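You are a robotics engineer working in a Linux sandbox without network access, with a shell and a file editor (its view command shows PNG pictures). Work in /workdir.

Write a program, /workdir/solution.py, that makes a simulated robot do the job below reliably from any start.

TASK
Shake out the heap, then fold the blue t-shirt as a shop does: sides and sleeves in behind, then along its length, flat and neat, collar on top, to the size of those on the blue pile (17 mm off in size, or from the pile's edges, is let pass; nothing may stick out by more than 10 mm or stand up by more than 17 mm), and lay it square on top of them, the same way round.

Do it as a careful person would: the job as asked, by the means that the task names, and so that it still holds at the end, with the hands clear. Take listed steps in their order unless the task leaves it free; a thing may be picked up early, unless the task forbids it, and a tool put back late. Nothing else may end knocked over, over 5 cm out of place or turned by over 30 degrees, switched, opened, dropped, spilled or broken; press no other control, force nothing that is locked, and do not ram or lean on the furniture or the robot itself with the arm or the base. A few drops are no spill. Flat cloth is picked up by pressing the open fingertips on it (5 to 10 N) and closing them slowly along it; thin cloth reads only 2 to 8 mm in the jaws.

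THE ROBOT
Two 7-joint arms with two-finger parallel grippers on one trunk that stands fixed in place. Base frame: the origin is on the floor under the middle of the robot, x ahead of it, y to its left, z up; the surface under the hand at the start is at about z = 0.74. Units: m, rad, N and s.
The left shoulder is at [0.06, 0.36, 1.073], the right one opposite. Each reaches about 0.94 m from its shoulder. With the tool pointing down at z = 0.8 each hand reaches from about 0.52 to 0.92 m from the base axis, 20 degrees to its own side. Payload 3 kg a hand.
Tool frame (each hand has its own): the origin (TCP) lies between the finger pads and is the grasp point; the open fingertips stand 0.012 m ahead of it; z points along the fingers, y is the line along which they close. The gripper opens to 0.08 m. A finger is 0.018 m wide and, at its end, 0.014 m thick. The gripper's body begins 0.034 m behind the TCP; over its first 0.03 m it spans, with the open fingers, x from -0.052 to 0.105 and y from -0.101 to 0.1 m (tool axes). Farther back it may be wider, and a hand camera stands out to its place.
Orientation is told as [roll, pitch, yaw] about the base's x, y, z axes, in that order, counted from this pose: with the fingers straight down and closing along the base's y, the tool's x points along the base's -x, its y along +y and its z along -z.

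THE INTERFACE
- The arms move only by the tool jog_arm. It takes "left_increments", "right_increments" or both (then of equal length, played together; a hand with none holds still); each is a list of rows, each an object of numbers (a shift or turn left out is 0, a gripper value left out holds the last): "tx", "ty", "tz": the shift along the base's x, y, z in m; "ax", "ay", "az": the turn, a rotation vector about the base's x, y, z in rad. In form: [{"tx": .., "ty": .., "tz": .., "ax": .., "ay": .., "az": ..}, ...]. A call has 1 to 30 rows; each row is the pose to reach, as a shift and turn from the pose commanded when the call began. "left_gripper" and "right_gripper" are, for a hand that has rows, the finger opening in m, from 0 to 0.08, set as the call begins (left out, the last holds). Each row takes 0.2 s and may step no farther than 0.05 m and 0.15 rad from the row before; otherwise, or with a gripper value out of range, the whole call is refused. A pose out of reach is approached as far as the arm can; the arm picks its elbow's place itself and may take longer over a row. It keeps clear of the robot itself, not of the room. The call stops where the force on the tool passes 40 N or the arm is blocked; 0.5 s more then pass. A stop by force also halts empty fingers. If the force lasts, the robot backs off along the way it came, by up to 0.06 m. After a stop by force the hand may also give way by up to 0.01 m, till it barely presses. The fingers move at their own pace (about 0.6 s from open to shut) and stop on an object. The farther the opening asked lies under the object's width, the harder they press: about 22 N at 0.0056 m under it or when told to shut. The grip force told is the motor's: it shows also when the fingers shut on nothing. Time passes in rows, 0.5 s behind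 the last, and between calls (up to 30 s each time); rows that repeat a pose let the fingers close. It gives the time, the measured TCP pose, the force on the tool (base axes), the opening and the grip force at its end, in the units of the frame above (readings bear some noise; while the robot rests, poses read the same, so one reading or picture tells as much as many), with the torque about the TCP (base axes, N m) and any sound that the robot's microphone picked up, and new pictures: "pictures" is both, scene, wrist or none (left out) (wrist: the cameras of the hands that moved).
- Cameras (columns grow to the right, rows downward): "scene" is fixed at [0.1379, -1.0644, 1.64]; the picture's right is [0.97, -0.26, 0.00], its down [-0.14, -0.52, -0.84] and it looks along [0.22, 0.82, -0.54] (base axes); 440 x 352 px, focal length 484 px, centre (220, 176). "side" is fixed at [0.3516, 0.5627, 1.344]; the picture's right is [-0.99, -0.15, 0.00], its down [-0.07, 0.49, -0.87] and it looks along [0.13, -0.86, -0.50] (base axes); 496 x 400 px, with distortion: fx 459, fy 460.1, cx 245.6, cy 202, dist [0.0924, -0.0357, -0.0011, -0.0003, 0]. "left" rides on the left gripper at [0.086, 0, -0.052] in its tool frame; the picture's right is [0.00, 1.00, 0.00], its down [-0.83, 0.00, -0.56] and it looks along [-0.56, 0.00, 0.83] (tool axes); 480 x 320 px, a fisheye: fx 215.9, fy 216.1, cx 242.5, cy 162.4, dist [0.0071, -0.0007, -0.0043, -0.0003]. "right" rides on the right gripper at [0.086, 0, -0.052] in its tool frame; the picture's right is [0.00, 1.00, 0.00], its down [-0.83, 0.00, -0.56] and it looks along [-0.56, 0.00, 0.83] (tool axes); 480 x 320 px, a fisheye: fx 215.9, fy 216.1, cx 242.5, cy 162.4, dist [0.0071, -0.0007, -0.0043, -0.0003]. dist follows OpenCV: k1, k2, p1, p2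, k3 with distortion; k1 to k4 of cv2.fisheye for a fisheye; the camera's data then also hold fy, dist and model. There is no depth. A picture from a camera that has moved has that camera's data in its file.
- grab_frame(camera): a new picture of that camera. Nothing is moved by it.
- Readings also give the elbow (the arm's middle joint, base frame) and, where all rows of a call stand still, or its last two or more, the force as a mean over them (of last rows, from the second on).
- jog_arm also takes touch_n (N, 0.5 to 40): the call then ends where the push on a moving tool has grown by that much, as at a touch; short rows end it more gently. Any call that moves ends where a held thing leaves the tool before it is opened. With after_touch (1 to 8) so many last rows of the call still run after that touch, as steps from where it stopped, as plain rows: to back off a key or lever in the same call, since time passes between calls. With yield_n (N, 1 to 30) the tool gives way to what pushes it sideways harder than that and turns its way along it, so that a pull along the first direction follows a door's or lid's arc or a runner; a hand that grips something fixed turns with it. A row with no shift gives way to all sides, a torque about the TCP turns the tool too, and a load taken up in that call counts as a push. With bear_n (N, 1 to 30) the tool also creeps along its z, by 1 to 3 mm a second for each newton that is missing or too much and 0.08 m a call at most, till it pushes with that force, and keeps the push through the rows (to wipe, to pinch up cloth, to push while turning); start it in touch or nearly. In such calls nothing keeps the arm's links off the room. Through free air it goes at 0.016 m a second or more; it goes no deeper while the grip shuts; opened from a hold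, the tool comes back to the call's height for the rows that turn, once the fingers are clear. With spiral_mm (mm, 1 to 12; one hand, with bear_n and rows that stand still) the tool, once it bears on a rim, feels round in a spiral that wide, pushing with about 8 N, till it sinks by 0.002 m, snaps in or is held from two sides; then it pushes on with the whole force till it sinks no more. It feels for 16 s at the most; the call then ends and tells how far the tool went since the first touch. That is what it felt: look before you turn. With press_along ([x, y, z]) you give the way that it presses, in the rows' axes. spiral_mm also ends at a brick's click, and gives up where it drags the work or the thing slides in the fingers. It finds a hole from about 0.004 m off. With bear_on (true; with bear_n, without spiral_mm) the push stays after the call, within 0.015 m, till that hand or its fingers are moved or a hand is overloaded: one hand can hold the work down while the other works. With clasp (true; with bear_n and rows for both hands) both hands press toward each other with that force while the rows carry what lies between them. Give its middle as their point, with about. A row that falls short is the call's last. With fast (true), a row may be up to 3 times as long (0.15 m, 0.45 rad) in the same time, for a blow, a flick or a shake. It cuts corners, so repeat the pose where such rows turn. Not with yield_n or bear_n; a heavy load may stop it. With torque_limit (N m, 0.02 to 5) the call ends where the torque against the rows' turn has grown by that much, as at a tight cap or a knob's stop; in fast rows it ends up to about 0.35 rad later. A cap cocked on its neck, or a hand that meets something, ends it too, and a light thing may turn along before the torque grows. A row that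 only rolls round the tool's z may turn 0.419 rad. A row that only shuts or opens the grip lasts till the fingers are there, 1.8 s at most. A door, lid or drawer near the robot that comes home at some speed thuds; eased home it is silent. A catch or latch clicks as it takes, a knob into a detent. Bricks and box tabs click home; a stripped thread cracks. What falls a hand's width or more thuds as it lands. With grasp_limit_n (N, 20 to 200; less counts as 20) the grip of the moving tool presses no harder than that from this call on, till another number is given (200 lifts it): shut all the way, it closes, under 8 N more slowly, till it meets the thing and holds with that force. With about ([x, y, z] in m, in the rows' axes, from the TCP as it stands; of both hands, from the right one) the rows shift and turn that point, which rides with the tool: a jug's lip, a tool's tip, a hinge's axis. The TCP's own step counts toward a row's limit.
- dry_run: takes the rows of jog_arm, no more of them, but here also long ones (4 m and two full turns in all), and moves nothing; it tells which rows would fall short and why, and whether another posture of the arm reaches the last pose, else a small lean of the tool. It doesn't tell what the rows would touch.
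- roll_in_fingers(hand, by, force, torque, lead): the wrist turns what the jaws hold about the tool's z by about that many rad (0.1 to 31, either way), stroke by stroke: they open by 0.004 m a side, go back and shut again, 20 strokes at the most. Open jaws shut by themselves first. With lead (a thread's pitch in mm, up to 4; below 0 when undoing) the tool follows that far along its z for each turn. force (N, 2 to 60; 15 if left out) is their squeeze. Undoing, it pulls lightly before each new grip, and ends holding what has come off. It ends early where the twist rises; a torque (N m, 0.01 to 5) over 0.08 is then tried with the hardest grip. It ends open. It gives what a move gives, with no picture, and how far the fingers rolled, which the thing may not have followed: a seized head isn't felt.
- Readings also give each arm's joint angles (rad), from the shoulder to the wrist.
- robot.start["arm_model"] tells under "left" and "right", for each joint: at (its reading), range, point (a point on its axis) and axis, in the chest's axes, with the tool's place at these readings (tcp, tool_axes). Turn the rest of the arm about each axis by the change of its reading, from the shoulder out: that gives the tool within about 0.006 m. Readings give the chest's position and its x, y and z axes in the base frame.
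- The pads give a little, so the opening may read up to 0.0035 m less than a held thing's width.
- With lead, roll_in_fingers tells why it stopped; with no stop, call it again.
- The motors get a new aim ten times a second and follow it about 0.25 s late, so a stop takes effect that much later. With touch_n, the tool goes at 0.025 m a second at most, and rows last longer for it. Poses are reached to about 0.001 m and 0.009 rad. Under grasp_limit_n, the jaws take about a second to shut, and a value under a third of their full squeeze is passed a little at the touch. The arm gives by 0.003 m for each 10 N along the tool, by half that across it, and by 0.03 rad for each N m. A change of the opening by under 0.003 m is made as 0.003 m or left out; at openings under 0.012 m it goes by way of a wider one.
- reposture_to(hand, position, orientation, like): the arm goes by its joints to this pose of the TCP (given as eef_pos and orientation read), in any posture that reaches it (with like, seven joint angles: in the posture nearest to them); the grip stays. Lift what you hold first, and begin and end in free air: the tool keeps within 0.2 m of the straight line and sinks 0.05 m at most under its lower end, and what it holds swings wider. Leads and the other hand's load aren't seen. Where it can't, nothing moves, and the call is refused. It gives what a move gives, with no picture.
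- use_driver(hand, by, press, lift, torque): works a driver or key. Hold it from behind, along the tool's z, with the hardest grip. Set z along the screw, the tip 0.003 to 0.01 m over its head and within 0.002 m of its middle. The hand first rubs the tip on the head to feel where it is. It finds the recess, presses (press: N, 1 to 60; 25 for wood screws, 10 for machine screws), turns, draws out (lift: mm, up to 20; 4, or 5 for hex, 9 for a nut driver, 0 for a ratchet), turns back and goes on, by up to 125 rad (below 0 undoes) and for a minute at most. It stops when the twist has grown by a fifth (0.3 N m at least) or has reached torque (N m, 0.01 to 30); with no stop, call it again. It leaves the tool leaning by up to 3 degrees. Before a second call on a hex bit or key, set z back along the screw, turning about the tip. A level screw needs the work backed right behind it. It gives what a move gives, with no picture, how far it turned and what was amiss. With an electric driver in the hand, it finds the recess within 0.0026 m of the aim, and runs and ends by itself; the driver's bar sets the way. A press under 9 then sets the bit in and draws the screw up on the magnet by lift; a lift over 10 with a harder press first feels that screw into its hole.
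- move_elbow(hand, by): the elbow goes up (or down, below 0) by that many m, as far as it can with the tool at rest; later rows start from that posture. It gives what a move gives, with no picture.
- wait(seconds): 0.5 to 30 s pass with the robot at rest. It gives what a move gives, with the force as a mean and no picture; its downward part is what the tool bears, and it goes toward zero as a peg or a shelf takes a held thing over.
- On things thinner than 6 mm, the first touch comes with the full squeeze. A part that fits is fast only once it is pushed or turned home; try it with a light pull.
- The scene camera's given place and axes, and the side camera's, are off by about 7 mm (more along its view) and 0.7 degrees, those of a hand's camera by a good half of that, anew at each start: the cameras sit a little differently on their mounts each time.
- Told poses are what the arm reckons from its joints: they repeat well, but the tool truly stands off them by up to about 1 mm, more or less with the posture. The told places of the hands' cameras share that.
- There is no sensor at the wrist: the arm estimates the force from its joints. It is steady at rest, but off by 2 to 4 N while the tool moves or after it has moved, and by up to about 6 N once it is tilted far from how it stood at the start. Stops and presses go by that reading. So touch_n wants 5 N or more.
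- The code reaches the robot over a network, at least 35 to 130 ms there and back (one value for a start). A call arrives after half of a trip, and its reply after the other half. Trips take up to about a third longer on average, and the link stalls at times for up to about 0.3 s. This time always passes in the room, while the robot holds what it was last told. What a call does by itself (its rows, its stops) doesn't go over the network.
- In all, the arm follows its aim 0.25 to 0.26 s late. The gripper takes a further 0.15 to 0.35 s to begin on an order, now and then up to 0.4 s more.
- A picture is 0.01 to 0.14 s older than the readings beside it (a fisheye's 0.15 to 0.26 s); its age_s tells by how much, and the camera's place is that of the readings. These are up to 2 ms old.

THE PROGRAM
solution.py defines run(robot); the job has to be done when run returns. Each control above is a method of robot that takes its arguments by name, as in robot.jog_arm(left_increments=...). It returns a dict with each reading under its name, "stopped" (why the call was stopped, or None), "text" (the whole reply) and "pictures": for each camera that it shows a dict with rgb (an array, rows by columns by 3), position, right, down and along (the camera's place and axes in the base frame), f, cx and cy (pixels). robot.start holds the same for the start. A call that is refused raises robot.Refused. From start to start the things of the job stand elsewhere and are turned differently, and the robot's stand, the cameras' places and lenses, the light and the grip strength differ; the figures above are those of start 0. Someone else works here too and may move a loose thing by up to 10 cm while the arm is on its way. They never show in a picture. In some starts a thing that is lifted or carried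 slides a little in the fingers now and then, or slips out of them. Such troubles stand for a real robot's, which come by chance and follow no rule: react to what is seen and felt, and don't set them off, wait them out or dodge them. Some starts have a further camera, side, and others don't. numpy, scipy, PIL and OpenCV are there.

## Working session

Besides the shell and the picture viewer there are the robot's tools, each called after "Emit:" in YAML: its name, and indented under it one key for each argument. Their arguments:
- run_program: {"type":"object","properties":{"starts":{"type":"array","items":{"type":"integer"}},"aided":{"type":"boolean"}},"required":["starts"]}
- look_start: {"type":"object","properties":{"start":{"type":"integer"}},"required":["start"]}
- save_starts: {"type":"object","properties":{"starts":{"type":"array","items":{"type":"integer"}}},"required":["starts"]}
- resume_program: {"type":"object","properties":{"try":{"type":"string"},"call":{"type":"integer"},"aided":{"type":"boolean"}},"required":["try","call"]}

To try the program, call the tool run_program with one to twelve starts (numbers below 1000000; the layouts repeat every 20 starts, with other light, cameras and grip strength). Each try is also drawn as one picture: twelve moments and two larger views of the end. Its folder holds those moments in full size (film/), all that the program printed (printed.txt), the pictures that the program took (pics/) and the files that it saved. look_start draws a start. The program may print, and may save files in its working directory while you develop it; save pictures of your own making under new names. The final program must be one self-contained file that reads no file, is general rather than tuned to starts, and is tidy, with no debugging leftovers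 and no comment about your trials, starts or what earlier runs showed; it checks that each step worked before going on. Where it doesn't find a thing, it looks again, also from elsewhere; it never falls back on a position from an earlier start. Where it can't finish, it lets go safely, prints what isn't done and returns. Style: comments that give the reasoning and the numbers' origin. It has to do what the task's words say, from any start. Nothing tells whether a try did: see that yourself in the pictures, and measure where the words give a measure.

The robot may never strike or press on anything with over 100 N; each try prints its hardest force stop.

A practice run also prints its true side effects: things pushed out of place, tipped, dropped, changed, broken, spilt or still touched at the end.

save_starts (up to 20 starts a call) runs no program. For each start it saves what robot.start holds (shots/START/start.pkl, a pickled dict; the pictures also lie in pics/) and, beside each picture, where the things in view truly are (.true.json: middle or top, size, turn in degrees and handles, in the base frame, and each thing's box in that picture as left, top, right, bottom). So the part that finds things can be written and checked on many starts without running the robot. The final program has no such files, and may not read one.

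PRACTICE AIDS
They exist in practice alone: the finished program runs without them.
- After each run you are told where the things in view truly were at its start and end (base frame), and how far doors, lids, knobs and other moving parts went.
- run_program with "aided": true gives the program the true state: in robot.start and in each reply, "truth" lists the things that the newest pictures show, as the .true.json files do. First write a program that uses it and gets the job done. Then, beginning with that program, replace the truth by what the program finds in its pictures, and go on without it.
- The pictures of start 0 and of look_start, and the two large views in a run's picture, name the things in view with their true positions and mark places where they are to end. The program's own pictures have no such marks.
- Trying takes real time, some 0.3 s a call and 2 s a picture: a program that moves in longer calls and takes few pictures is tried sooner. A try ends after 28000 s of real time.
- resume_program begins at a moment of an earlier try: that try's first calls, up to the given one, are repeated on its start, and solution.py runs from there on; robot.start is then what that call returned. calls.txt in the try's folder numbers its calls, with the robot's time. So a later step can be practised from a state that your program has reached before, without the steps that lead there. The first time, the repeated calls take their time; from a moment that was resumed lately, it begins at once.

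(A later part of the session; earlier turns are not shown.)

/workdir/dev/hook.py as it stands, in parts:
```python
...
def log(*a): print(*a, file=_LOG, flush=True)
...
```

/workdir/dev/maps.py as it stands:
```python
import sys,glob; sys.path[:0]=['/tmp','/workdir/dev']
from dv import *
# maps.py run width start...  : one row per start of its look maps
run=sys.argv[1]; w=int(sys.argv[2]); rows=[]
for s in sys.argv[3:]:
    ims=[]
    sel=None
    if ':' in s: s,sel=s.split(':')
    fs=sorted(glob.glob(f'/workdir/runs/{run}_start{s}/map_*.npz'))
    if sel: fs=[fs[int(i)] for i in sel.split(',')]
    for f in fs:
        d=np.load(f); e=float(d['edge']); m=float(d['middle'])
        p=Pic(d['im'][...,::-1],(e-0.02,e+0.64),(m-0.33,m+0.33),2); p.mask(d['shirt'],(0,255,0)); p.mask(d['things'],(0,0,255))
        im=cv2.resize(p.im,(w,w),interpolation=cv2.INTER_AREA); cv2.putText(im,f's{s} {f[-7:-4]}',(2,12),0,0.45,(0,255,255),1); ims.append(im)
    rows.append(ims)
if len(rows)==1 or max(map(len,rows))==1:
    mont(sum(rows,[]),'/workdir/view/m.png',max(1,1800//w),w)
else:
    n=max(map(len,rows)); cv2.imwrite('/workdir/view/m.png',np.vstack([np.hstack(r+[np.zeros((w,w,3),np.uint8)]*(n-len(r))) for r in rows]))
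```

```bash
cd /workdir && cat > dev/sum.sh <<'E'
#!/bin/bash
r=$1; shift
for s in "$@"; do echo -n "s$s: "; grep -E '^(>>>|!!!|    -> )' /workdir/runs/${r}_start$s/log.txt | grep -vE 'calibrate|measure_pile|spread_out|let_go' | sed -e 's/at call //' -e 's/ t=.*//' -e "s/'it is //g; s/'//g; s/lay_by_//; s/a sleeve is turned in/sleeve/; s/off the site/off/" | cut -c1-90 | tr '\n' '|' | sed -e 's/>>> //g' -e 's/  */ /g' -e 's/ -> //g'; grep -oE 't=[0-9.]+ real=[0-9]+' /workdir/runs/${r}_start$s/log.txt | tail -1; done
E
chmod +x dev/sum.sh; dev/sum.sh 021 0 1 2 3 4 5 6 7 8 9 10 11; python3 dev/maps.py 021 170 0 1 2 4 5 7 8 9 10 11
```

```text
s0: shake_out 29|span 0.487|flaws [off, not flat] [87, 96] [255, 254]|hem 71|span 0.294|flaws [face up, off, not flat, sleeve] [87, 108] [89, 49]|hem 88|span 0.304|corners 106|!!! corners 112: the left arm fell short|corners 117|!!! corners 123: the left arm fell short|shake_out 128|span 0.492|t=296.9 real=3278
s1: shake_out 29|span 0.422|flaws [face up, off, not flat, sleeve] [67, 99] [60, 86]|hem 71|span 0.281|flaws [face up] [8, 16] [186, 241]|hem 88|span 0.268|flaws [off, not flat, sleeve] [64, 89] [74, 110]|hem 105|!!! stretch 112: a move was stopped: stopped in row 4 (left hand): the held thing left the|!!! hem 112: a move was stopped: stopped in row 4 (left hand): the held thing left the too|shake_out 121|span 0.494|t=299.6 real=3561
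s2: shake_out 29|span 0.485|flaws [off, not flat] [76, 84] [249, 247]|hem 69|span 0.295|flaws [face up, off, not flat, sleeve] [100, 107] [95, 47]|hem 86|span 0.303|corners 104|span 0.464|shake_out 121|!!! stretch 150: a move was stopped: stopped in row 8 (left hand): the force on the tool c|!!! shake_out 150: a move was stopped: stopped in row 8 (left hand): the force on the tool|t=304.3 real=3751
s3: shake_out 29|span 0.493|corners 71|span 0.401|flaws [face up, off, not flat] [57, 74] [255, 221]|hem 87|span 0.301|flaws [] [4, 8] [201, 206]|fold_side 106|fold_side 134|fold_length 162|stack 169|t=350.1 real=3601
s4: shake_out 29|span 0.470|corners 68|!!! corners 68: the hands cannot get at two corners of the shirt|corners 72|!!! corners 72: the hands cannot get at two corners of the shirt|shake_out 76|!!! shake_out 80: the left hand has no cloth in it|shake_out 85|!!! shake_out 89: the left hand has no cloth in it|shake_out 94|!!! shake_out 98: the left hand has no cloth in it|shake_out 103|!!! shake_out 107: the left hand has no cloth in it|shake_out 112|!!! shake_out 119: the left hand has no cloth in it|shake_out 123|span 0.493|t=272.3 real=3059
s5: shake_out 28|!!! shake_out 42: a move was stopped: stopped in row 1 (left hand): the force on the tool |shake_out 52|span 0.494|corners 94|span 0.461|flaws [off, not flat] [82, 96] [233, 224]|hem 110|span 0.292|corners 127|span 0.462|flaws [off, not flat] [87, 94] [236, 245]|t=250.4 real=3108
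s6: shake_out 29|span 0.478|flaws [face up, off, not flat] [107, 119] [237, 245]|hem 68|span 0.279|flaws [face up] [7, 11] [230, 245]|hem 85|span 0.300|flaws [off, not flat, sleeve] [100, 121] [64, 100]|hem 103|span 0.300|flaws [face up] [6, 11] [200, 196]|hem 120|span 0.301|flaws [face up, off, not flat, sleeve] [97, 115] [76, 117]|hem 138|span 0.300|flaws [] [4, 11] [245, 195]|fold_side 155|fold_side 178|fold_length 207|stack 214|t=438.1 real=4018
s7: shake_out 28|!!! stretch 57: a move was stopped: stopped in row 9 (right hand): the force on the tool c|!!! shake_out 57: a move was stopped: stopped in row 9 (right hand): the force on the tool|shake_out 66|!!! shake_out 80: a move was stopped: stopped in row 1 (right hand): the force on the tool|shake_out 89|span 0.489|t=226.8 real=3123
s8: shake_out 29|span 0.477|flaws [face up, off, not flat] [94, 102] [247, 248]|hem 68|span 0.300|flaws [face up] [3, 11] [247, 189]|hem 88|span 0.287|corners 106|span 0.291|flaws [not flat] [18, 30] [243, 199]|hem 123|span 0.295|flaws [] [6, 10] [197, 209]|fold_side 140|fold_side 165|fold_length 193|!!! fold_length 198: a move was stopped: stopped in row 5 (left hand): the arm was blocked|!!! run a move was stopped: stopped in row 5 (left hand): the arm was blocked (arm near th|t=340.0 real=3596
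s9: shake_out 29|span 0.471|corners 71|span 0.462|corners 87|!!! corners 87: the hands cannot get at two corners of the shirt|corners 91|!!! corners 91: the hands cannot get at two corners of the shirt|shake_out 95|!!! stretch 124: a move was stopped: stopped in row 8 (right hand): the held thing left th|!!! shake_out 124: a move was stopped: stopped in row 8 (right hand): the held thing left |t=245.6 real=3037
s10: shake_out 28|!!! stretch 57: a move was stopped: stopped in row 10 (left hand): the force on the tool c|!!! shake_out 57: a move was stopped: stopped in row 10 (left hand): the force on the tool|shake_out 67|span 0.458|corners 110|!!! corners 114: a move was stopped: stopped in row 1 (right hand): the force on the tool |t=220.1 real=3064
s11: shake_out 29|span 0.488|corners 68|span 0.462|corners 85|!!! corners 85: the hands cannot get at two corners of the shirt|corners 89|!!! corners 89: the hands cannot get at two corners of the shirt|shake_out 93|span 0.491|t=248.8 real=3244
```

View /workdir/view/m.png

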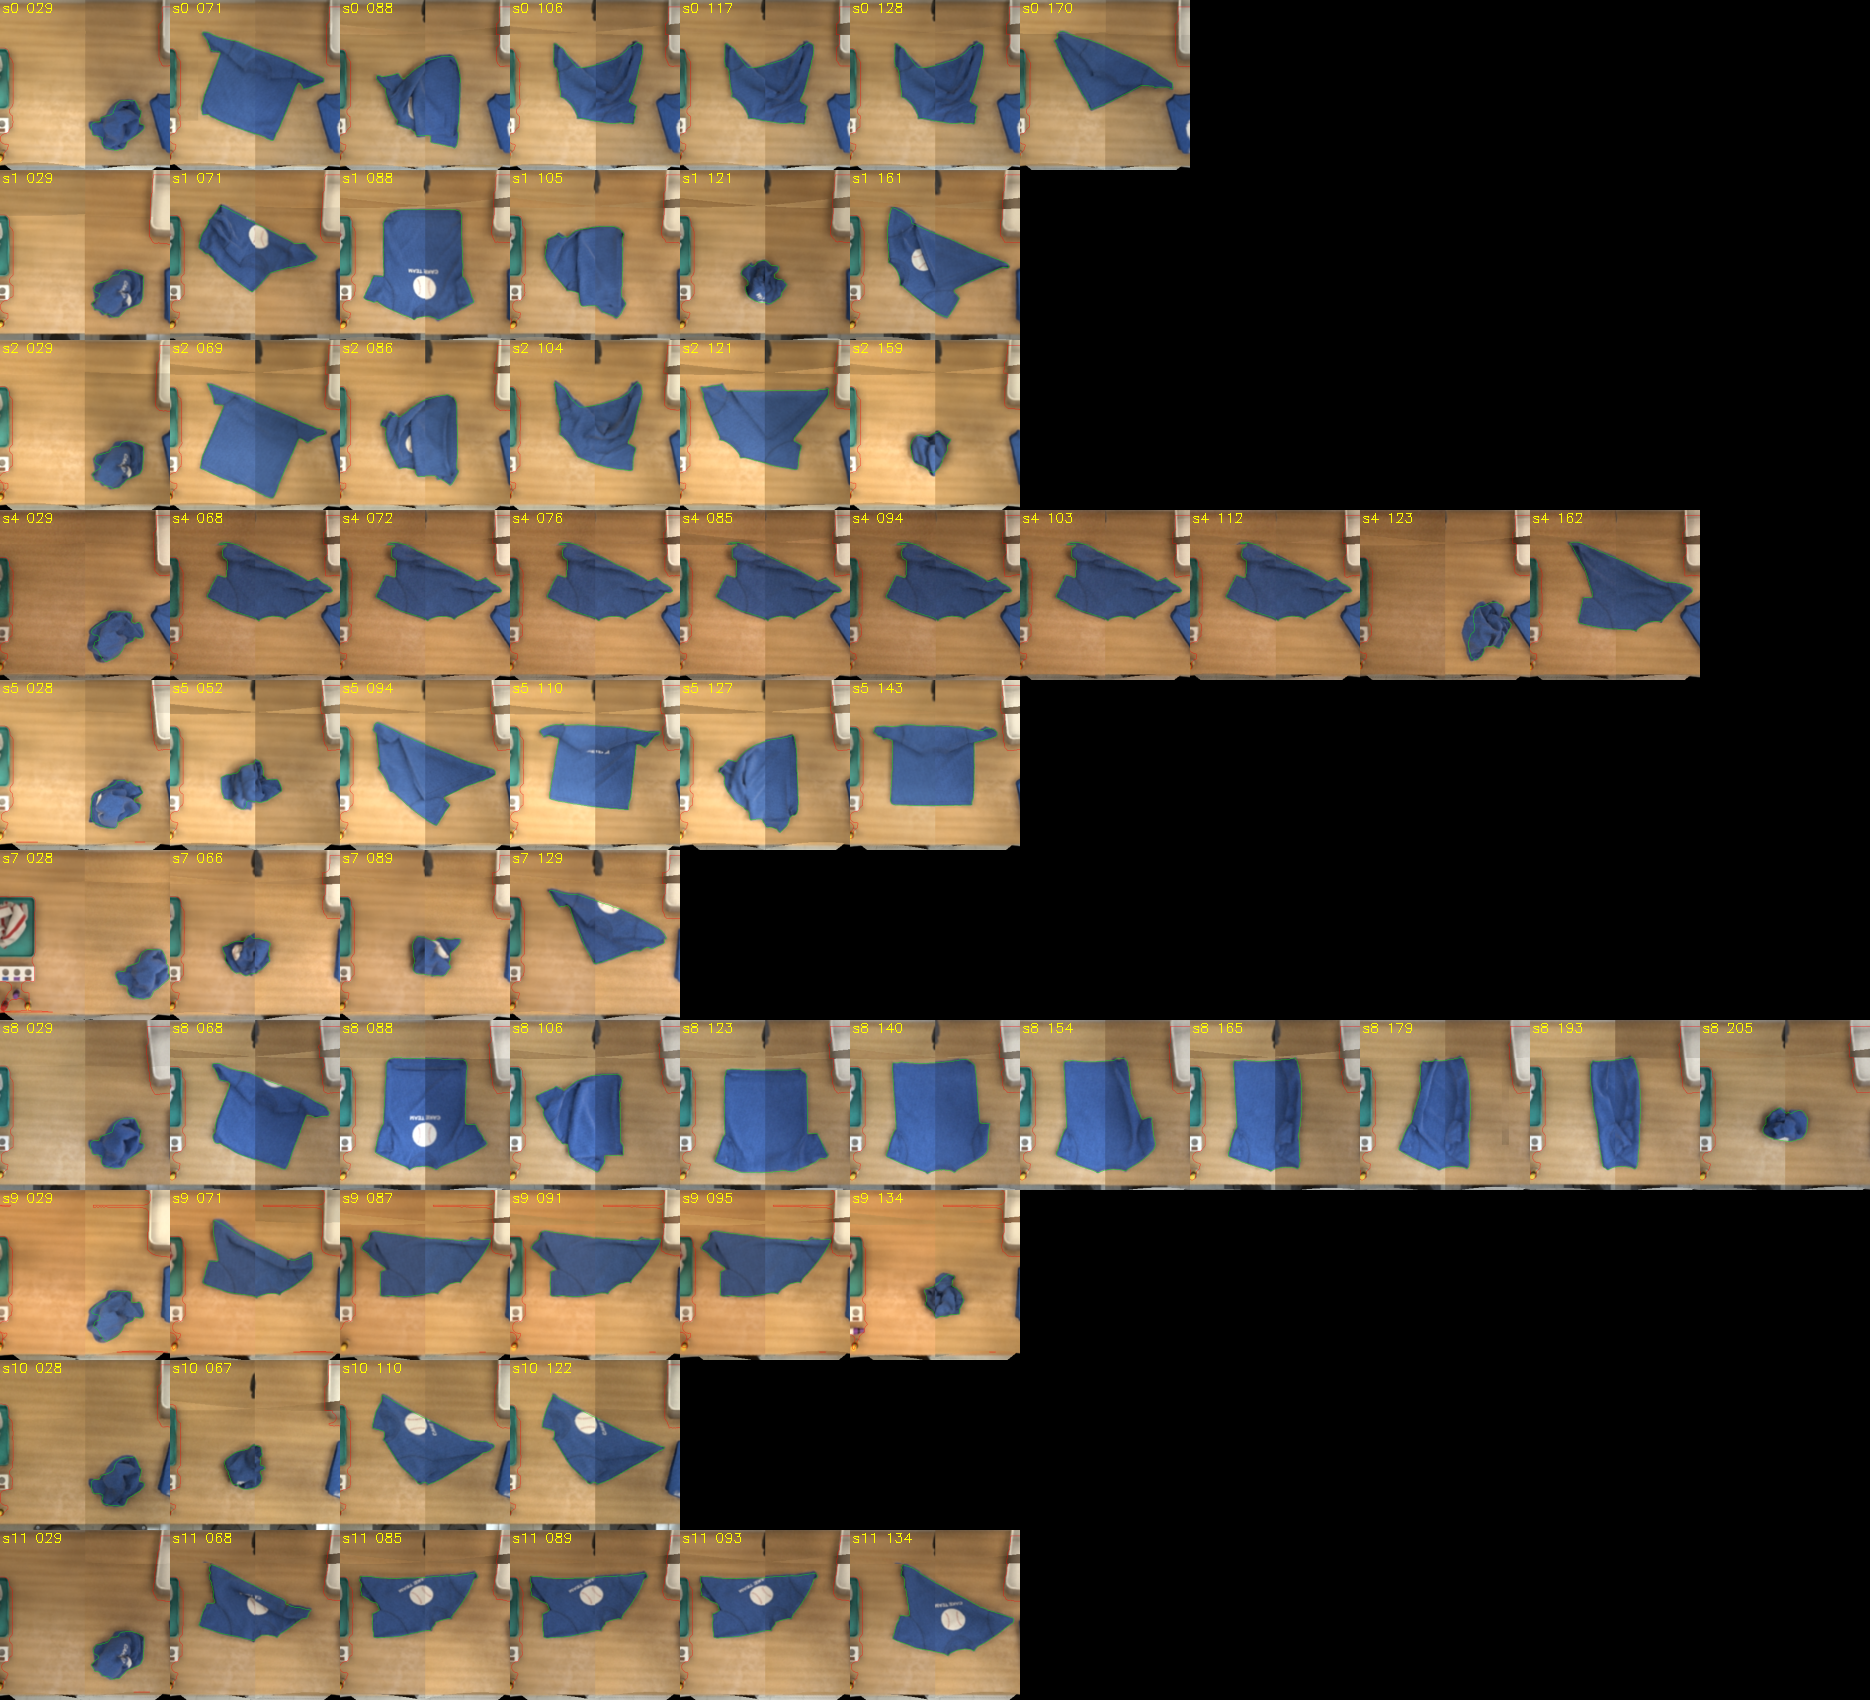

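```bash
cd /workdir && cat > dev/sh.sh <<'E'
#!/bin/bash
awk -v a=$3 -v b=$4 '/^\[/{n=substr($1,2)+0} n>=a&&n<=b' /workdir/runs/$1_start$2/log.txt | grep -v -e TRUTH ${6:--e} '  Q' | sed -e 's/ real=[0-9]*//' -e 's/\b0\././g' -e 's/, / /g' | cut -c1-${5:-250}
E
chmod +x dev/sh.sh; dev/sh.sh 021 5 39 42 330; dev/sh.sh 021 7 78 80 330;  dev/sh.sh 021 10 111 114 330; echo; dev/sh.sh 021 7 53 57; dev/sh.sh 021 10 54 57; dev/sh.sh 021 9 121 124; dev/sh.sh 021 2 147 150; echo; dev/sh.sh 021 8 194 198 400;  dev/sh.sh 021 4 77 80
```

```text
[39] go<pinch<pinch_far_end  t=50.9 L[.468 .188 .93 -1.613 -.003 .003] w=.0451 F=[.1 1.0 .8] 
[40] pinch<pinch_far_end<shake_out  t=52.4 L[.468 .188 .759 -1.609 .0 .0] w=.0451 F=[.1 1.1 .6] 
[41] pinch<pinch_far_end<shake_out  t=53.4 L[.468 .188 .754 -1.609 .002 -.0] w=.0451 F=[.1 .4 .6] 
[42] pinch<pinch_far_end<shake_out  t=55.1 L[.469 .188 .752 -1.608 -.002 .0] w=.0046 F=[-1.7 -.4 -.9] STOP stopped in row 1 (left hand): the force on the tool passed its limit at 40 N (the readings are from after the stop); the commanded pose is now the measured one
      TEXT ['stopped in row 1 (left hand): the force on the tool passed its limit at 40 N (the readings are from after the stop); the commanded pose is now the measured one']
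!!! shake_out at call 42: a move was stopped: stopped in row 1 (left hand): the force on the tool passed its limit at 40 N (the readings are from after the stop); the commanded pose is now the measured one
>>> let_go at call 42 t=55.1
[78] pinch<pinch_far_end<shake_out  t=130.1 R[.507 -.138 .758 1.719 -.003 .002] w=.0445 F=[.1 1.8 .6] 
[79] pinch<pinch_far_end<shake_out  t=131.1 R[.508 -.138 .753 1.719 -.002 .002] w=.0445 F=[-.7 1.9 2.5] 
[80] pinch<pinch_far_end<shake_out  t=132.4 R[.508 -.139 .752 1.717 -.002 -.0] w=.0144 F=[-1.4 2.3 1.1] STOP stopped in row 1 (right hand): the force on the tool passed its limit at 40 N (the readings are from after the stop); the commanded pose is now the measured one
      TEXT ['stopped in row 1 (right hand): the force on the tool passed its limit at 40 N (the readings are from after the stop); the commanded pose is now the measured one']
!!! shake_out at call 80: a move was stopped: stopped in row 1 (right hand): the force on the tool passed its limit at 40 N (the readings are from after the stop); the commanded pose is now the measured one
>>> let_go at call 80 t=132.4
[111] go<pinch<pinch_pair  t=207.7 L[.84 .196 .93 -2.517 .257 .19] w=.035 F=[-.5 -1.2 -1.4] R[.655 -.213 .93 1.93 .023 -.076] w=.035 F=[1.3 1.0 -1.5] 
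[112] pinch<pinch_pair<lay_by_corners  t=209.5 L[.839 .196 .759 -2.516 .257 .19] w=.035 F=[-.7 -.7 -1.3] R[.655 -.213 .758 1.935 .032 -.076] w=.035 F=[.2 1.4 -1.2] 
[113] pinch<pinch_pair<lay_by_corners  t=210.5 L[.84 .196 .757 -2.517 .256 .19] w=.035 F=[-3.6 -1.9 5.2] R[.655 -.214 .753 1.935 .031 -.074] w=.035 F=[.3 1.2 1.4] 
[114] pinch<pinch_pair<lay_by_corners  t=211.7 L[.841 .197 .758 -2.515 .262 .186] w=.0036 F=[-2.4 -1.2 -.4] R[.654 -.214 .753 1.935 .03 -.074] w=.0034 F=[1.1 .9 .3] STOP stopped in row 1 (right hand): the force on the tool passed its limit at 40 N (the readings are from after the stop); the commanded pose is now the measured one
      TEXT ['stopped in row 1 (right hand): the force on the tool passed its limit at 40 N (the readings are from after the stop); the commanded pose is now the measured one']
!!! lay_by_corners at call 114: a move was stopped: stopped in row 1 (right hand): the force on the tool passed its limit at 40 N (the readings are from after the stop); the commanded pose is now the measured one
>>> let_go at call 114 t=211.7

[53] pinch<pinch_far_end<shake_out  t=76.4 L[.469 .101 .756 -1.616 -.004 .002] w=.0446 F=[-.4 .9 7.1] 
[54] pinch<pinch_far_end<shake_out  t=81.9 L[.469 .101 .756 -1.616 -.002 .002] w=.0061 F=[-1.6 -.9 6.7] 
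[55] carry<hang<shake_out  t=85.6 L[.376 .126 1.218 -1.581 -.0 -.002] w=.0059 F=[-1.3 -1.2 -.7] R[.376 -.205 1.22 1.609 .002 .0] w=.0034 F=[2.8 1.2 .1] 
[56] shake<hang<shake_out  t=88.3 L[.376 .125 1.218 -1.574 .004 -.002] w=.0059 F=[-.6 -.6 .3] R[.376 -.204 1.22 1.609 .002 .0] w=.0034 F=[1.0 1.2 .5] 
[57] carry<stretch<shake_out  t=92.2 L[.376 .198 1.219 -1.583 -.005 -.001] w=.0 F=[-1.0 .3 .5] R[.376 -.278 1.219 1.609 .002 .0] w=.0034 F=[.3 -.1 1.2] STOP stopped in row 9 (right hand): the force on the tool changed by as much as was asked; the com
      TEXT ["stopped in row 9 (right hand): the force on the tool changed by as much as was asked; the commanded pose now lies on the row's line as far along as the tool got"]
!!! stretch at call 57: a move was stopped: stopped in row 9 (right hand): the force on the tool changed by as much as was asked; the commanded pose now lies on the row's line as far along as the tool got
!!! shake_out at call 57: a move was stopped: stopped in row 9 (right hand): the force on the tool changed by as much as was asked; the commanded pose now lies on the row's line as far along as the tool got
>>> let_go at call 57 t=92.2
[54] pinch<pinch_far_end<shake_out  t=88.3 R[.587 -.081 .755 1.684 .005 -.001] w=.0066 F=[.1 .8 7.3] 
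[55] carry<hang<shake_out  t=91.4 L[.473 .205 1.22 -1.667 .001 .005] w=.0066 F=[-.1 -.1 -2.8] R[.472 -.125 1.218 1.586 -.002 -.002] w=.0046 F=[-.6 1.2 .0] 
[56] shake<hang<shake_out  t=93.6 L[.472 .205 1.22 -1.67 -.001 .005] w=.0065 F=[.1 -1.1 -1.3] R[.472 -.125 1.218 1.586 .0 -.002] w=.0046 F=[1.0 2.0 -.9] 
[57] carry<stretch<shake_out  t=97.9 L[.473 .287 1.219 -1.672 -.002 .004] w=.0 F=[-.7 -1.1 .3] R[.472 -.208 1.218 1.586 .0 -.002] w=.0046 F=[1.2 -.5 -1.0] STOP stopped in row 10 (left hand): the force on the tool changed by as much as was asked; the 
      TEXT ["stopped in row 10 (left hand): the force on the tool changed by as much as was asked; the commanded pose now lies on the row's line as far along as the tool got"]
!!! stretch at call 57: a move was stopped: stopped in row 10 (left hand): the force on the tool changed by as much as was asked; the commanded pose now lies on the row's line as far along as the tool got
!!! shake_out at call 57: a move was stopped: stopped in row 10 (left hand): the force on the tool changed by as much as was asked; the commanded pose now lies on the row's line as far along as the tool got
>>> let_go at call 57 t=97.9
[121] pinch<pinch_far_end<shake_out  t=221.5 L[.42 .165 .754 -1.466 .009 -.004] w=.0057 F=[-.7 -2.4 7.1] 
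[122] carry<hang<shake_out  t=224.6 L[.374 .23 1.216 -1.56 -.003 .001] w=.005 F=[.5 -1.1 -.6] R[.374 -.1 1.219 1.468 .007 -.005] w=.0067 F=[-.6 .5 .4] 
[123] shake<hang<shake_out  t=226.8 L[.374 .23 1.216 -1.559 -.002 .004] w=.005 F=[1.7 -.4 -.6] R[.374 -.1 1.22 1.471 .004 -.002] w=.0067 F=[-1.8 1.1 -.5] 
[124] carry<stretch<shake_out  t=230.4 L[.374 .304 1.218 -1.567 -.002 .004] w=.005 F=[-.2 -.3 -2.0] R[.374 -.174 1.218 1.47 .004 -.0] w=.0 F=[-1.1 .3 .2] STOP stopped in row 8 (right hand): the held thing left the tool; the commanded pose is now the 
      TEXT ['stopped in row 8 (right hand): the held thing left the tool; the commanded pose is now the measured one']
!!! stretch at call 124: a move was stopped: stopped in row 8 (right hand): the held thing left the tool; the commanded pose is now the measured one
!!! shake_out at call 124: a move was stopped: stopped in row 8 (right hand): the held thing left the tool; the commanded pose is now the measured one
>>> let_go at call 124 t=230.4
[147] pinch<pinch_far_end<shake_out  t=280.3 L[.529 .142 .755 -1.773 .001 -.005] w=.0064 F=[-2.0 -2.2 7.1] 
[148] carry<hang<shake_out  t=284.5 L[.378 .205 1.217 -1.571 .0 .005] w=.0064 F=[-.5 -.9 .0] R[.379 -.126 1.22 1.777 -.002 -.0] w=.0048 F=[-1.2 1.8 -1.8] 
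[149] shake<hang<shake_out  t=286.7 L[.378 .206 1.218 -1.571 .002 .004] w=.0064 F=[-1.4 -.4 2.1] R[.378 -.126 1.22 1.775 -.002 -.0] w=.0048 F=[-.3 1.2 -.5] 
[150] carry<stretch<shake_out  t=290.3 L[.378 .268 1.218 -1.562 -.0 .002] w=.0 F=[-1.2 -3.1 .1] R[.379 -.19 1.218 1.777 -.002 -.0] w=.0048 F=[.1 .0 -.7] STOP stopped in row 8 (left hand): the force on the tool changed by as much as was asked; the com
      TEXT ["stopped in row 8 (left hand): the force on the tool changed by as much as was asked; the commanded pose now lies on the row's line as far along as the tool got"]
!!! stretch at call 150: a move was stopped: stopped in row 8 (left hand): the force on the tool changed by as much as was asked; the commanded pose now lies on the row's line as far along as the tool got
!!! shake_out at call 150: a move was stopped: stopped in row 8 (left hand): the force on the tool changed by as much as was asked; the commanded pose now lies on the row's line as far along as the tool got
>>> let_go at call 150 t=290.3

[194] go<pinch<pinch_across  t=320.6 L[.405 .102 .929 -1.496 .005 -.098] w=.0398 F=[-.1 .7 .4] R[.414 -.026 .929 1.64 -.008 .094] w=.04 F=[.6 -.6 .1] 
[195] pinch<pinch_across<fold_length  t=322.2 L[.405 .1 .765 -1.496 .01 -.103] w=.0398 F=[-.3 1.0 -.8] R[.414 -.025 .765 1.647 -.012 .104] w=.04 F=[-.1 -.7 -.2] 
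[196] pinch<pinch_across<fold_length  t=323.2 L[.406 .1 .759 -1.494 .01 -.103] w=.0398 F=[-1.2 1.5 -.2] R[.416 -.024 .759 1.647 -.012 .104] w=.04 F=[.0 -.5 .3] 
[197] pinch<pinch_across<fold_length  t=328.7 L[.406 .099 .757 -1.497 .013 -.104] w=.0034 F=[.0 2.5 5.1] R[.416 -.024 .756 1.648 -.003 .103] w=.0036 F=[.3 .2 7.4] 
[198] arc<fold_length  t=330.3 L[.449 .103 .825 -1.499 .011 -.12] w=.0034 F=[.5 1.2 -1.7] R[.458 -.022 .825 1.646 -.011 .121] w=.0034 F=[.6 .0 -.4] STOP stopped in row 5 (left hand): the arm was blocked (arm near the other arm); the commanded pose is now the measured one
      TEXT ['stopped in row 5 (left hand): the arm was blocked (arm near the other arm); the commanded pose is now the measured one']
!!! fold_length at call 198: a move was stopped: stopped in row 5 (left hand): the arm was blocked (arm near the other arm); the commanded pose is now the measured one
!!! run a move was stopped: stopped in row 5 (left hand): the arm was blocked (arm near the other arm); the commanded pose is now the measured one
>>> let_go at call 198 t=330.3
[77] go<pinch<pinch_rim  t=122.3 L[.763 .174 .93 -2.344 -.004 .003] w=.0449 F=[-.1 -.9 -.2] R[.45 -.42 1.08 .008 -.002 -.0] w=.0445 F=[-.8 -.6 -2.3] 
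[78] pinch<pinch_rim<shake_out  t=124.0 L[.764 .174 .759 -2.342 .001 .001] w=.0449 F=[.2 -.6 .5] 
[79] pinch<pinch_rim<shake_out  t=124.9 L[.764 .174 .754 -2.342 .001 .001] w=.0449 F=[.6 -.9 1.5] 
[80] pinch<pinch_rim<shake_out  t=126.6 L[.764 .174 .754 -2.342 .001 .001] w=.0 F=[.4 -2.0 .9] 
!!! shake_out at call 80: the left hand has no cloth in it
>>> let_go at call 80 t=126.6
```

```bash
cd /workdir && for s in 3 6 8; do echo "--- $s"; grep -E 'FRAME|FLANK|WIDTHS|FOLD|PILE|VIEWS' runs/021_start$s/log.txt | sed -e 's/, / /g' -e 's/"across[^]]*\]//' | cut -c1-170; grep -A60 'VIEWS' runs/021_start$s/log.txt | grep TRUTH | grep -v folded | uniq | sed -e 's/, / /g' | cut -c1-420; done; python3 dev/maps.py 021 260 3:3,4,5,6,7,8 6:7,8,9,10,11,12 8:5,6,7,8,9
```

```text
--- 3
    PILE {"origin": [0.5703 -0.3024] "along": [0.9816 -0.1908]  "width": 0.1759 "length": 0.2139 "top": 0.7763 "emblem": [0.5391 -0.2942]}
    FRAME 106 [832 25] 3.5 
    FLANK 1 [153 156 155 154 154 155 156 156 186 201 196 188 180 136]
    FLANK -1 [160 155 155 155 155 155 157 157 164 180 194 206 191 120]
    FRAME 120 [840 14] 2.3 {1: 89}
    FLANK 1 [71 80 96 105 114 121 130 136 179 192 192 184 173 124]
    FLANK -1 [165 160 158 157 158 158 159 160 163 180 194 207 203 136]
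    FRAME 134 [839 14] 1.7 {1: 89}
    FLANK 1 [124 129 124 119 109 94 77 74 71 68 69 66 62 59]
    FLANK -1 [163 159 158 157 158 157 158 159 160 176 189 202 201 133]
    FRAME 148 [841 3] -1.0 {1: 89 -1: 97}
    FLANK 1 [111 111 108 104 93 81 68 68 69 69 70 68 65 63]
    FLANK -1 [107 109 106 110 111 123 130 138 151 171 186 198 179 121]
    FRAME 162 [841 2] -1.2 {1: 89 -1: 97}
    FLANK 1 [110 111 108 104 95 81 68 69 69 70 71 69 66 62]
    FLANK -1 [108 109 109 112 109 109 106 104 101 98 98 97 96 92]
    WIDTHS [220 220 216 216 212 204 194 186 174 172 172 170 168 168 168 168 164 162]
    FOLD [658 3] 2.8 width 216 at v [16 183]
    PILE {"origin": [0.5729 -0.3036] "along": [0.9724 -0.2334]  "width": 0.1758 "length": 0.2138 "top": 0.7763 "emblem": [0.5425 -0.2943]}
VIEWS laid 187
VIEWS patted 198
   TRUTH {"name": "blue t-shirt" "centre": [0.568 -0.279 0.793] "corners": [[0.472 -0.38 0.802] [0.596 -0.414 0.77] [0.705 -0.235 0.776] [0.497 -0.17 0.801]] "top_z": 0.822 "own_corners": [[0.628 -0.275 0.798] [0.584 -0.402 0.747] [0.535 -0.353 0.797] [0.605 -0.288 0.787]] "lies_open": 0.32 "neck": [0.691 -0.286 0.786]}
   TRUTH {"name": "blue t-shirt" "centre": [0.568 -0.279 0.792] "corners": [[0.472 -0.385 0.797] [0.603 -0.41 0.779] [0.705 -0.236 0.777] [0.489 -0.168 0.786]] "top_z": 0.82 "own_corners": [[0.629 -0.275 0.796] [0.586 -0.4 0.747] [0.535 -0.353 0.797] [0.605 -0.288 0.787]] "lies_open": 0.32 "neck": [0.691 -0.286 0.787]}
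--- 6
    PILE {"origin": [0.4233 -0.3421] "along": [0.9483 -0.3173]  "width": 0.1764 "length": 0.2149 "top": 0.7762 "emblem": [0.3938 -0.3306]}
    FRAME 155 [745 53] -0.7 
    FLANK 1 [146 156 158 159 159 159 158 158 208 231 245 229 184 120]
    FLANK -1 [162 160 158 157 157 159 159 160 166 181 193 195 178 130]
    FRAME 167 [756 58] 1.7 {1: 89}
    FLANK 1 [80 89 92 97 102 109 118 167 198 224 221 194 159 115]
    FLANK -1 [161 159 156 155 156 159 160 161 170 185 197 200 183 132]
    FRAME 178 [757 61] 2.5 {1: 89}
    FLANK 1 [86 93 96 98 95 90 89 87 86 85 81 80 75 73]
    FLANK -1 [160 158 155 156 156 159 160 162 173 188 200 203 184 135]
    FRAME 192 [765 68] 1.7 {1: 89 -1: 90}
    FLANK 1 [82 91 96 101 101 98 97 96 95 94 91 87 82 77]
    FLANK -1 [104 103 106 113 124 131 136 142 161 182 189 190 160 113]
    FRAME 207 [765 68] 1.9 {1: 89 -1: 90}
    FLANK 1 [81 90 96 99 100 97 96 95 94 93 90 85 80 75]
    FLANK -1 [99 100 99 98 94 89 87 88 86 86 88 85 78 67]
    WIDTHS [186 192 194 196 198 194 188 184 183 183 182 180 179 179 178 174 168 158]
    FOLD [573 50] 4.7 width 210 at v [10 193]
    PILE {"origin": [0.4232 -0.3423] "along": [0.9483 -0.3173]  "width": 0.1767 "length": 0.2149 "top": 0.7762 "emblem": [0.3941 -0.331]}
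VIEWS laid 233
VIEWS patted 244
   TRUTH {"name": "blue t-shirt" "centre": [0.404 -0.332 0.796] "corners": [[0.287 -0.406 0.782] [0.469 -0.457 0.79] [0.545 -0.31 0.799] [0.351 -0.21 0.806]] "top_z": 0.821 "own_corners": [[0.48 -0.312 0.803] [0.444 -0.414 0.791] [0.459 -0.335 0.796] [0.394 -0.331 0.786]] "lies_open": 0.3 "neck": [0.519 -0.352 0.784]}
   TRUTH {"name": "blue t-shirt" "centre": [0.404 -0.332 0.795] "corners": [[0.285 -0.406 0.789] [0.469 -0.457 0.791] [0.545 -0.31 0.8] [0.345 -0.209 0.799]] "top_z": 0.82 "own_corners": [[0.48 -0.312 0.803] [0.444 -0.414 0.791] [0.459 -0.334 0.796] [0.394 -0.331 0.786]] "lies_open": 0.31 "neck": [0.519 -0.352 0.784]}
--- 8
    PILE {"origin": [0.4968 -0.3732] "along": [0.9998 -0.0175]  "width": 0.1785 "length": 0.2168 "top": 0.7744 "emblem": [0.4653 -0.3707]}
    FRAME 140 [782 66] 3.9 
    FLANK 1 [157 162 163 163 164 163 164 164 203 200 194 190 184 144]
    FLANK -1 [162 162 162 163 163 163 162 163 172 186 196 208 193 137]
    FRAME 154 [787 64] 2.8 {1: 90}
    FLANK 1 [91 96 97 100 103 114 124 175 176 178 182 184 168 131]
    FLANK -1 [157 157 158 158 159 158 158 158 165 181 192 204 198 144]
    FRAME 165 [791 68] 4.7 {1: 90}
    FLANK 1 [95 100 103 103 102 99 97 93 89 82 76 77 75 74]
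    FLANK -1 [156 156 157 159 159 160 160 161 170 182 193 203 200 142]
    FRAME 179 [793 65] 4.5 {1: 90 -1: 85}
    FLANK 1 [82 88 92 94 93 91 91 89 84 80 74 75 73 71]
    FLANK -1 [93 95 100 100 110 121 135 143 166 182 197 202 170 122]
    FRAME 193 [794 69] 4.2 {1: 90 -1: 85}
    FLANK 1 [86 94 98 99 98 96 96 94 90 86 83 79 75 71]
    FLANK -1 [88 91 92 92 90 89 89 85 81 79 79 77 74 72]
    WIDTHS [181 187 190 191 189 188 187 187 185 183 177 171 165 164 162 161 155 149]Traceback (most recent call last):
  File "/workdir/dev/maps.py", line 10, in <module>
    if sel: fs=[fs[int(i)] for i in sel.split(',')]
                ~~^^^^^^^^
IndexError: list index out of range
```

```bash
cd /workdir; ls; wc -l src/*; cat src/a_arms.py
```

```text
dev
pics
runs
shots
solution.py
src
start0
view
  227 src/a_arms.py
  268 src/b_eyes.py
  109 src/c_shape.py
  531 src/d_job.py
 1135 total
import itertools

import cv2
import numpy as np
from scipy.ndimage import map_coordinates
from scipy.optimize import least_squares
from scipy.spatial.transform import Rotation

HANDS = ("left", "right")
SIDE = {"left": 1, "right": -1}
OTHER = {"left": "right", "right": "left"}
QUARTER = np.pi / 2
TABLE = 0.74                                # height of the work top, from the task
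SHOULDER = np.array([0.06, 0.36, 1.073])    # the left one, from the task


class Setback(Exception):
    """A step did not work out; the job goes on from a fresh look at the table."""


class GiveUp(Exception):
    """The job cannot be finished."""


def unit(vector):
    return np.asarray(vector, float) / np.linalg.norm(vector)


def heading(angle):
    return np.array([np.cos(angle), np.sin(angle)])


def bearing(vector):
    return float(np.arctan2(vector[1], vector[0]))


def leftward(vector):
    return np.array([-vector[1], vector[0]])


def wrap(angle):
    return (angle + np.pi) % (2 * np.pi) - np.pi


# ---------------------------------------------------------------------------------- hand poses
# A pose is [x, y, z, yaw, lean x, lean y]. At yaw 0 the jaws close along y and the camera sits on
# the robot's side of the hand; the lean tips the fingers from straight down toward that direction.
# Such poses can be blended linearly, and the wrist then turns the way that its joint allows.

FINGERS_DOWN = np.diag([-1.0, 1.0, -1.0])
# The last joint runs from -3.65 to 2.08 rad (arm_model). As yaw, counted from the arm's own
# direction and positive where the camera swings outward, that is this range, less 0.25 each side.
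WRIST_RANGE = (-1.83, 3.40)
NEAREST, FARTHEST = 0.18, 0.685     # the wrist's distance from the shoulder, within the elbow's range
# Points on the underside of the gripper's body and of its camera, in tool axes (from the task).
HAND_UNDERSIDE = np.array([[x, y, -0.034] for x in (-0.052, -0.01, 0.035) for y in np.linspace(-0.101, 0.101, 11)]
                          + [[x, y, -0.034] for x in (0.055, 0.075, 0.095, 0.115) for y in (-0.03, 0, 0.03)])


def pose_at(xy, z, yaw=0.0, lean=(0.0, 0.0)):
    return np.array([xy[0], xy[1], z, yaw, lean[0], lean[1]], float)


def tipping(lean):
    return Rotation.from_rotvec([lean[1], -lean[0], 0.0])


def attitude(pose):
    return (tipping(pose[4:]) * Rotation.from_rotvec([0, 0, pose[3]])).as_matrix() @ FINGERS_DOWN


def from_shoulder(hand, xy):
    return np.asarray(xy[:2]) - SHOULDER[:2] * [1, SIDE[hand]]


def wrist_turn(hand, xy, yaw):
    return -SIDE[hand] * (yaw - bearing(from_shoulder(hand, xy)))


def unwound(hand, xy, yaw):
    """The same yaw, plus the whole turns that bring it nearest to the middle of the wrist's range."""
    offset = wrist_turn(hand, xy, yaw) - np.mean(WRIST_RANGE)
    return yaw - SIDE[hand] * (wrap(offset) - offset)


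def wrist_limited(hand, xy, yaw):
    turn = wrist_turn(hand, xy, yaw)
    return yaw - SIDE[hand] * (np.clip(turn, *WRIST_RANGE) - turn)


def wrist_distance(hand, pose):
    """Shoulder to wrist centre, which lies 0.207 m behind the TCP and 0.088 m inward (arm_model)."""
    fingers = attitude(pose)[:, 2]
    flange = pose[:3] - 0.207 * fingers - SHOULDER * [1, SIDE[hand], 1]
    return np.linalg.norm(flange - 0.088 * unit(flange - (flange @ fingers) * fingers))


def within_reach(hand, pose):
    """The pose, leaned just enough to keep the wrist where the elbow's range lets it go."""
    pose = pose.copy()
    outward = unit(from_shoulder(hand, pose))
    for _ in range(45):
        distance = wrist_distance(hand, pose)
        if NEAREST <= distance <= FARTHEST:
            break
        pose[4:] += 0.015 * outward * (1 if distance > 0.5 else -1)
    return pose


def hands_gap(first, second):
    """The least distance, seen from above, between the bodies of two hands in these poses."""
    first, second = ((pose[:3] + HAND_UNDERSIDE @ attitude(pose).T)[:, :2] for pose in (first, second))
    return np.linalg.norm(first[:, None] - second, axis=-1).min()


def arms_gap(places):
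    """How far, seen from above, the nearer hand stays on its own side of the arm that reaches past it."""
    gaps = [np.inf]
    for hand in HANDS:
        arm = unit(from_shoulder(OTHER[hand], places[OTHER[hand]]))
        offset = places[hand][:2] - places[OTHER[hand]][:2]
        if offset @ arm < 0:
            gaps.append(SIDE[hand] * offset @ leftward(arm))
    return min(gaps)


class Arms:
    """Moves the hands through poses, and raises Setback where they do not get there."""

    def __init__(self, robot):
        self.robot = robot
        self.state = dict(robot.start)

    def call(self, name, **arguments):
        try:
            reply = getattr(self.robot, name)(**arguments)
        except self.robot.Refused as refusal:
            raise Setback(f"{name} was refused: {refusal}") from refusal
        self.state.update(reply)
        return reply

    def attitude(self, hand):
        return Rotation.from_euler("xyz", self.state[hand + "_orientation"]).as_matrix() @ FINGERS_DOWN

    def pose(self, hand):
        position, axes = self.state[hand + "_eef_pos"], self.attitude(hand)
        lean = axes[:2, 2] / np.sinc(np.arccos(np.clip(-axes[2, 2], -1, 1)) / np.pi)
        yaw = bearing(-tipping(lean).inv().apply(axes[:, 0]))
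        return pose_at(position, position[2], unwound(hand, position, yaw), lean)

    def holds(self, hand):
        # Empty jaws shut to 0.5 mm or less; cloth keeps them 2 mm or more apart.
        return 0.001 < self.state[hand + "_width"] < 0.025

    def rows(self, hand, poses):
        start, axes = self.pose(hand)[:3], self.attitude(hand)
        steps = [np.r_[pose[:3] - start, Rotation.from_matrix(attitude(pose) @ axes.T).as_rotvec()]
                 for pose in poses]
        return [dict(zip(("tx", "ty", "tz", "ax", "ay", "az"), step.tolist())) for step in steps]

    def follow(self, paths, opening=None, **options):
        """Plays equally long lists of poses, one for each hand that moves."""
        paths = {hand: [within_reach(hand, pose) for pose in path] for hand, path in paths.items()}
        count, done = len(next(iter(paths.values()))), 0
        while done < count:
            # A call takes 30 rows, and its rotation vectors have to stay short of half a turn.
            end = done + 1
            while end < min(count, done + 30) and all(
                    abs(path[end][3] - path[done][3]) < 2.3 for path in paths.values()):
                end += 1
            arguments = {hand + "_increments": self.rows(hand, path[done:end]) for hand, path in paths.items()}
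            if opening is not None:
                arguments.update({hand + "_gripper": opening for hand in paths})
            reply = self.call("jog_arm", **arguments, **options)
            if reply["stopped"]:
                if "touch_n" in options and all(self.holds(hand) for hand in paths):
                    return
                raise Setback(f"a move was stopped: {reply['stopped']}")
            for hand, path in paths.items():
                if "bear_n" not in options and np.linalg.norm(self.pose(hand)[:3] - path[end - 1][:3]) > 0.015:
                    raise Setback(f"the {hand} arm fell short")
            done = end

    def line(self, goals, step=0.04, turn=0.12, start=None):
        """Straight paths to the goal poses, in rows no longer than step (m) and turn (rad)."""
        start = start or {hand: self.pose(hand) for hand in goals}
        changes = {hand: within_reach(hand, goal) - start[hand] for hand, goal in goals.items()}
        count = int(max(1, *(np.ceil(max(np.linalg.norm(change[:3]) / step, np.linalg.norm(change[3:]) / turn))
                             for change in changes.values())))
        return {hand: [start[hand] + change * (row + 1) / count for row in range(count)]
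                for hand, change in changes.items()}

    def move(self, *waypoints, step=0.04, turn=0.12, rest=0, opening=None, **options):
        """Goes through the waypoints (each a dict of hand: pose) without a halt, then rests some rows."""
        paths = {hand: [self.pose(hand)] for hand in waypoints[0]}
        for goals in waypoints:
            leg = self.line(goals, step, turn, {hand: path[-1] for hand, path in paths.items()})
            paths = {hand: path + leg[hand] for hand, path in paths.items()}
        self.follow({hand: path[1:] + path[-1:] * rest for hand, path in paths.items()}, opening, **options)

    def dash(self, *waypoints, **options):
        """A quick move of empty hands through free air."""
        self.move(*waypoints, step=0.09, turn=0.3, fast=True, **options)

    def shifted(self, hands, shift):
        return {hand: self.pose(hand) + np.r_[shift, 0, 0, 0] for hand in hands}

    def level(self, hands, z):
        return {hand: np.r_[self.pose(hand)[:2], z, self.pose(hand)[3:]] for hand in hands}

    def stay(self, hands, **options):
        self.follow({hand: [self.pose(hand)] for hand in hands}, **options)

    def straighten_elbow(self, hand, always=False):
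        """Over many moves the elbow creeps sideways; this puts it back upright, with the hand in place."""
        joints = self.state[hand + "_joint angles"]
        if not always and abs(joints[2]) < 0.35 and abs(joints[4]) < 0.8:
            return
        pose = self.pose(hand)
        swing = -SIDE[hand] * bearing(from_shoulder(hand, pose))
        upright = [swing, 0.1, 0.0, 1.7, 0.0, 1.6, -wrist_turn(hand, pose, pose[3])]
        try:
            self.call("reposture_to", hand=hand, position=list(self.state[hand + "_eef_pos"]),
                      orientation=list(self.state[hand + "_orientation"]), like=[float(a) for a in upright])
        except Setback:
            pass    # nothing has moved, and the present posture still works
```

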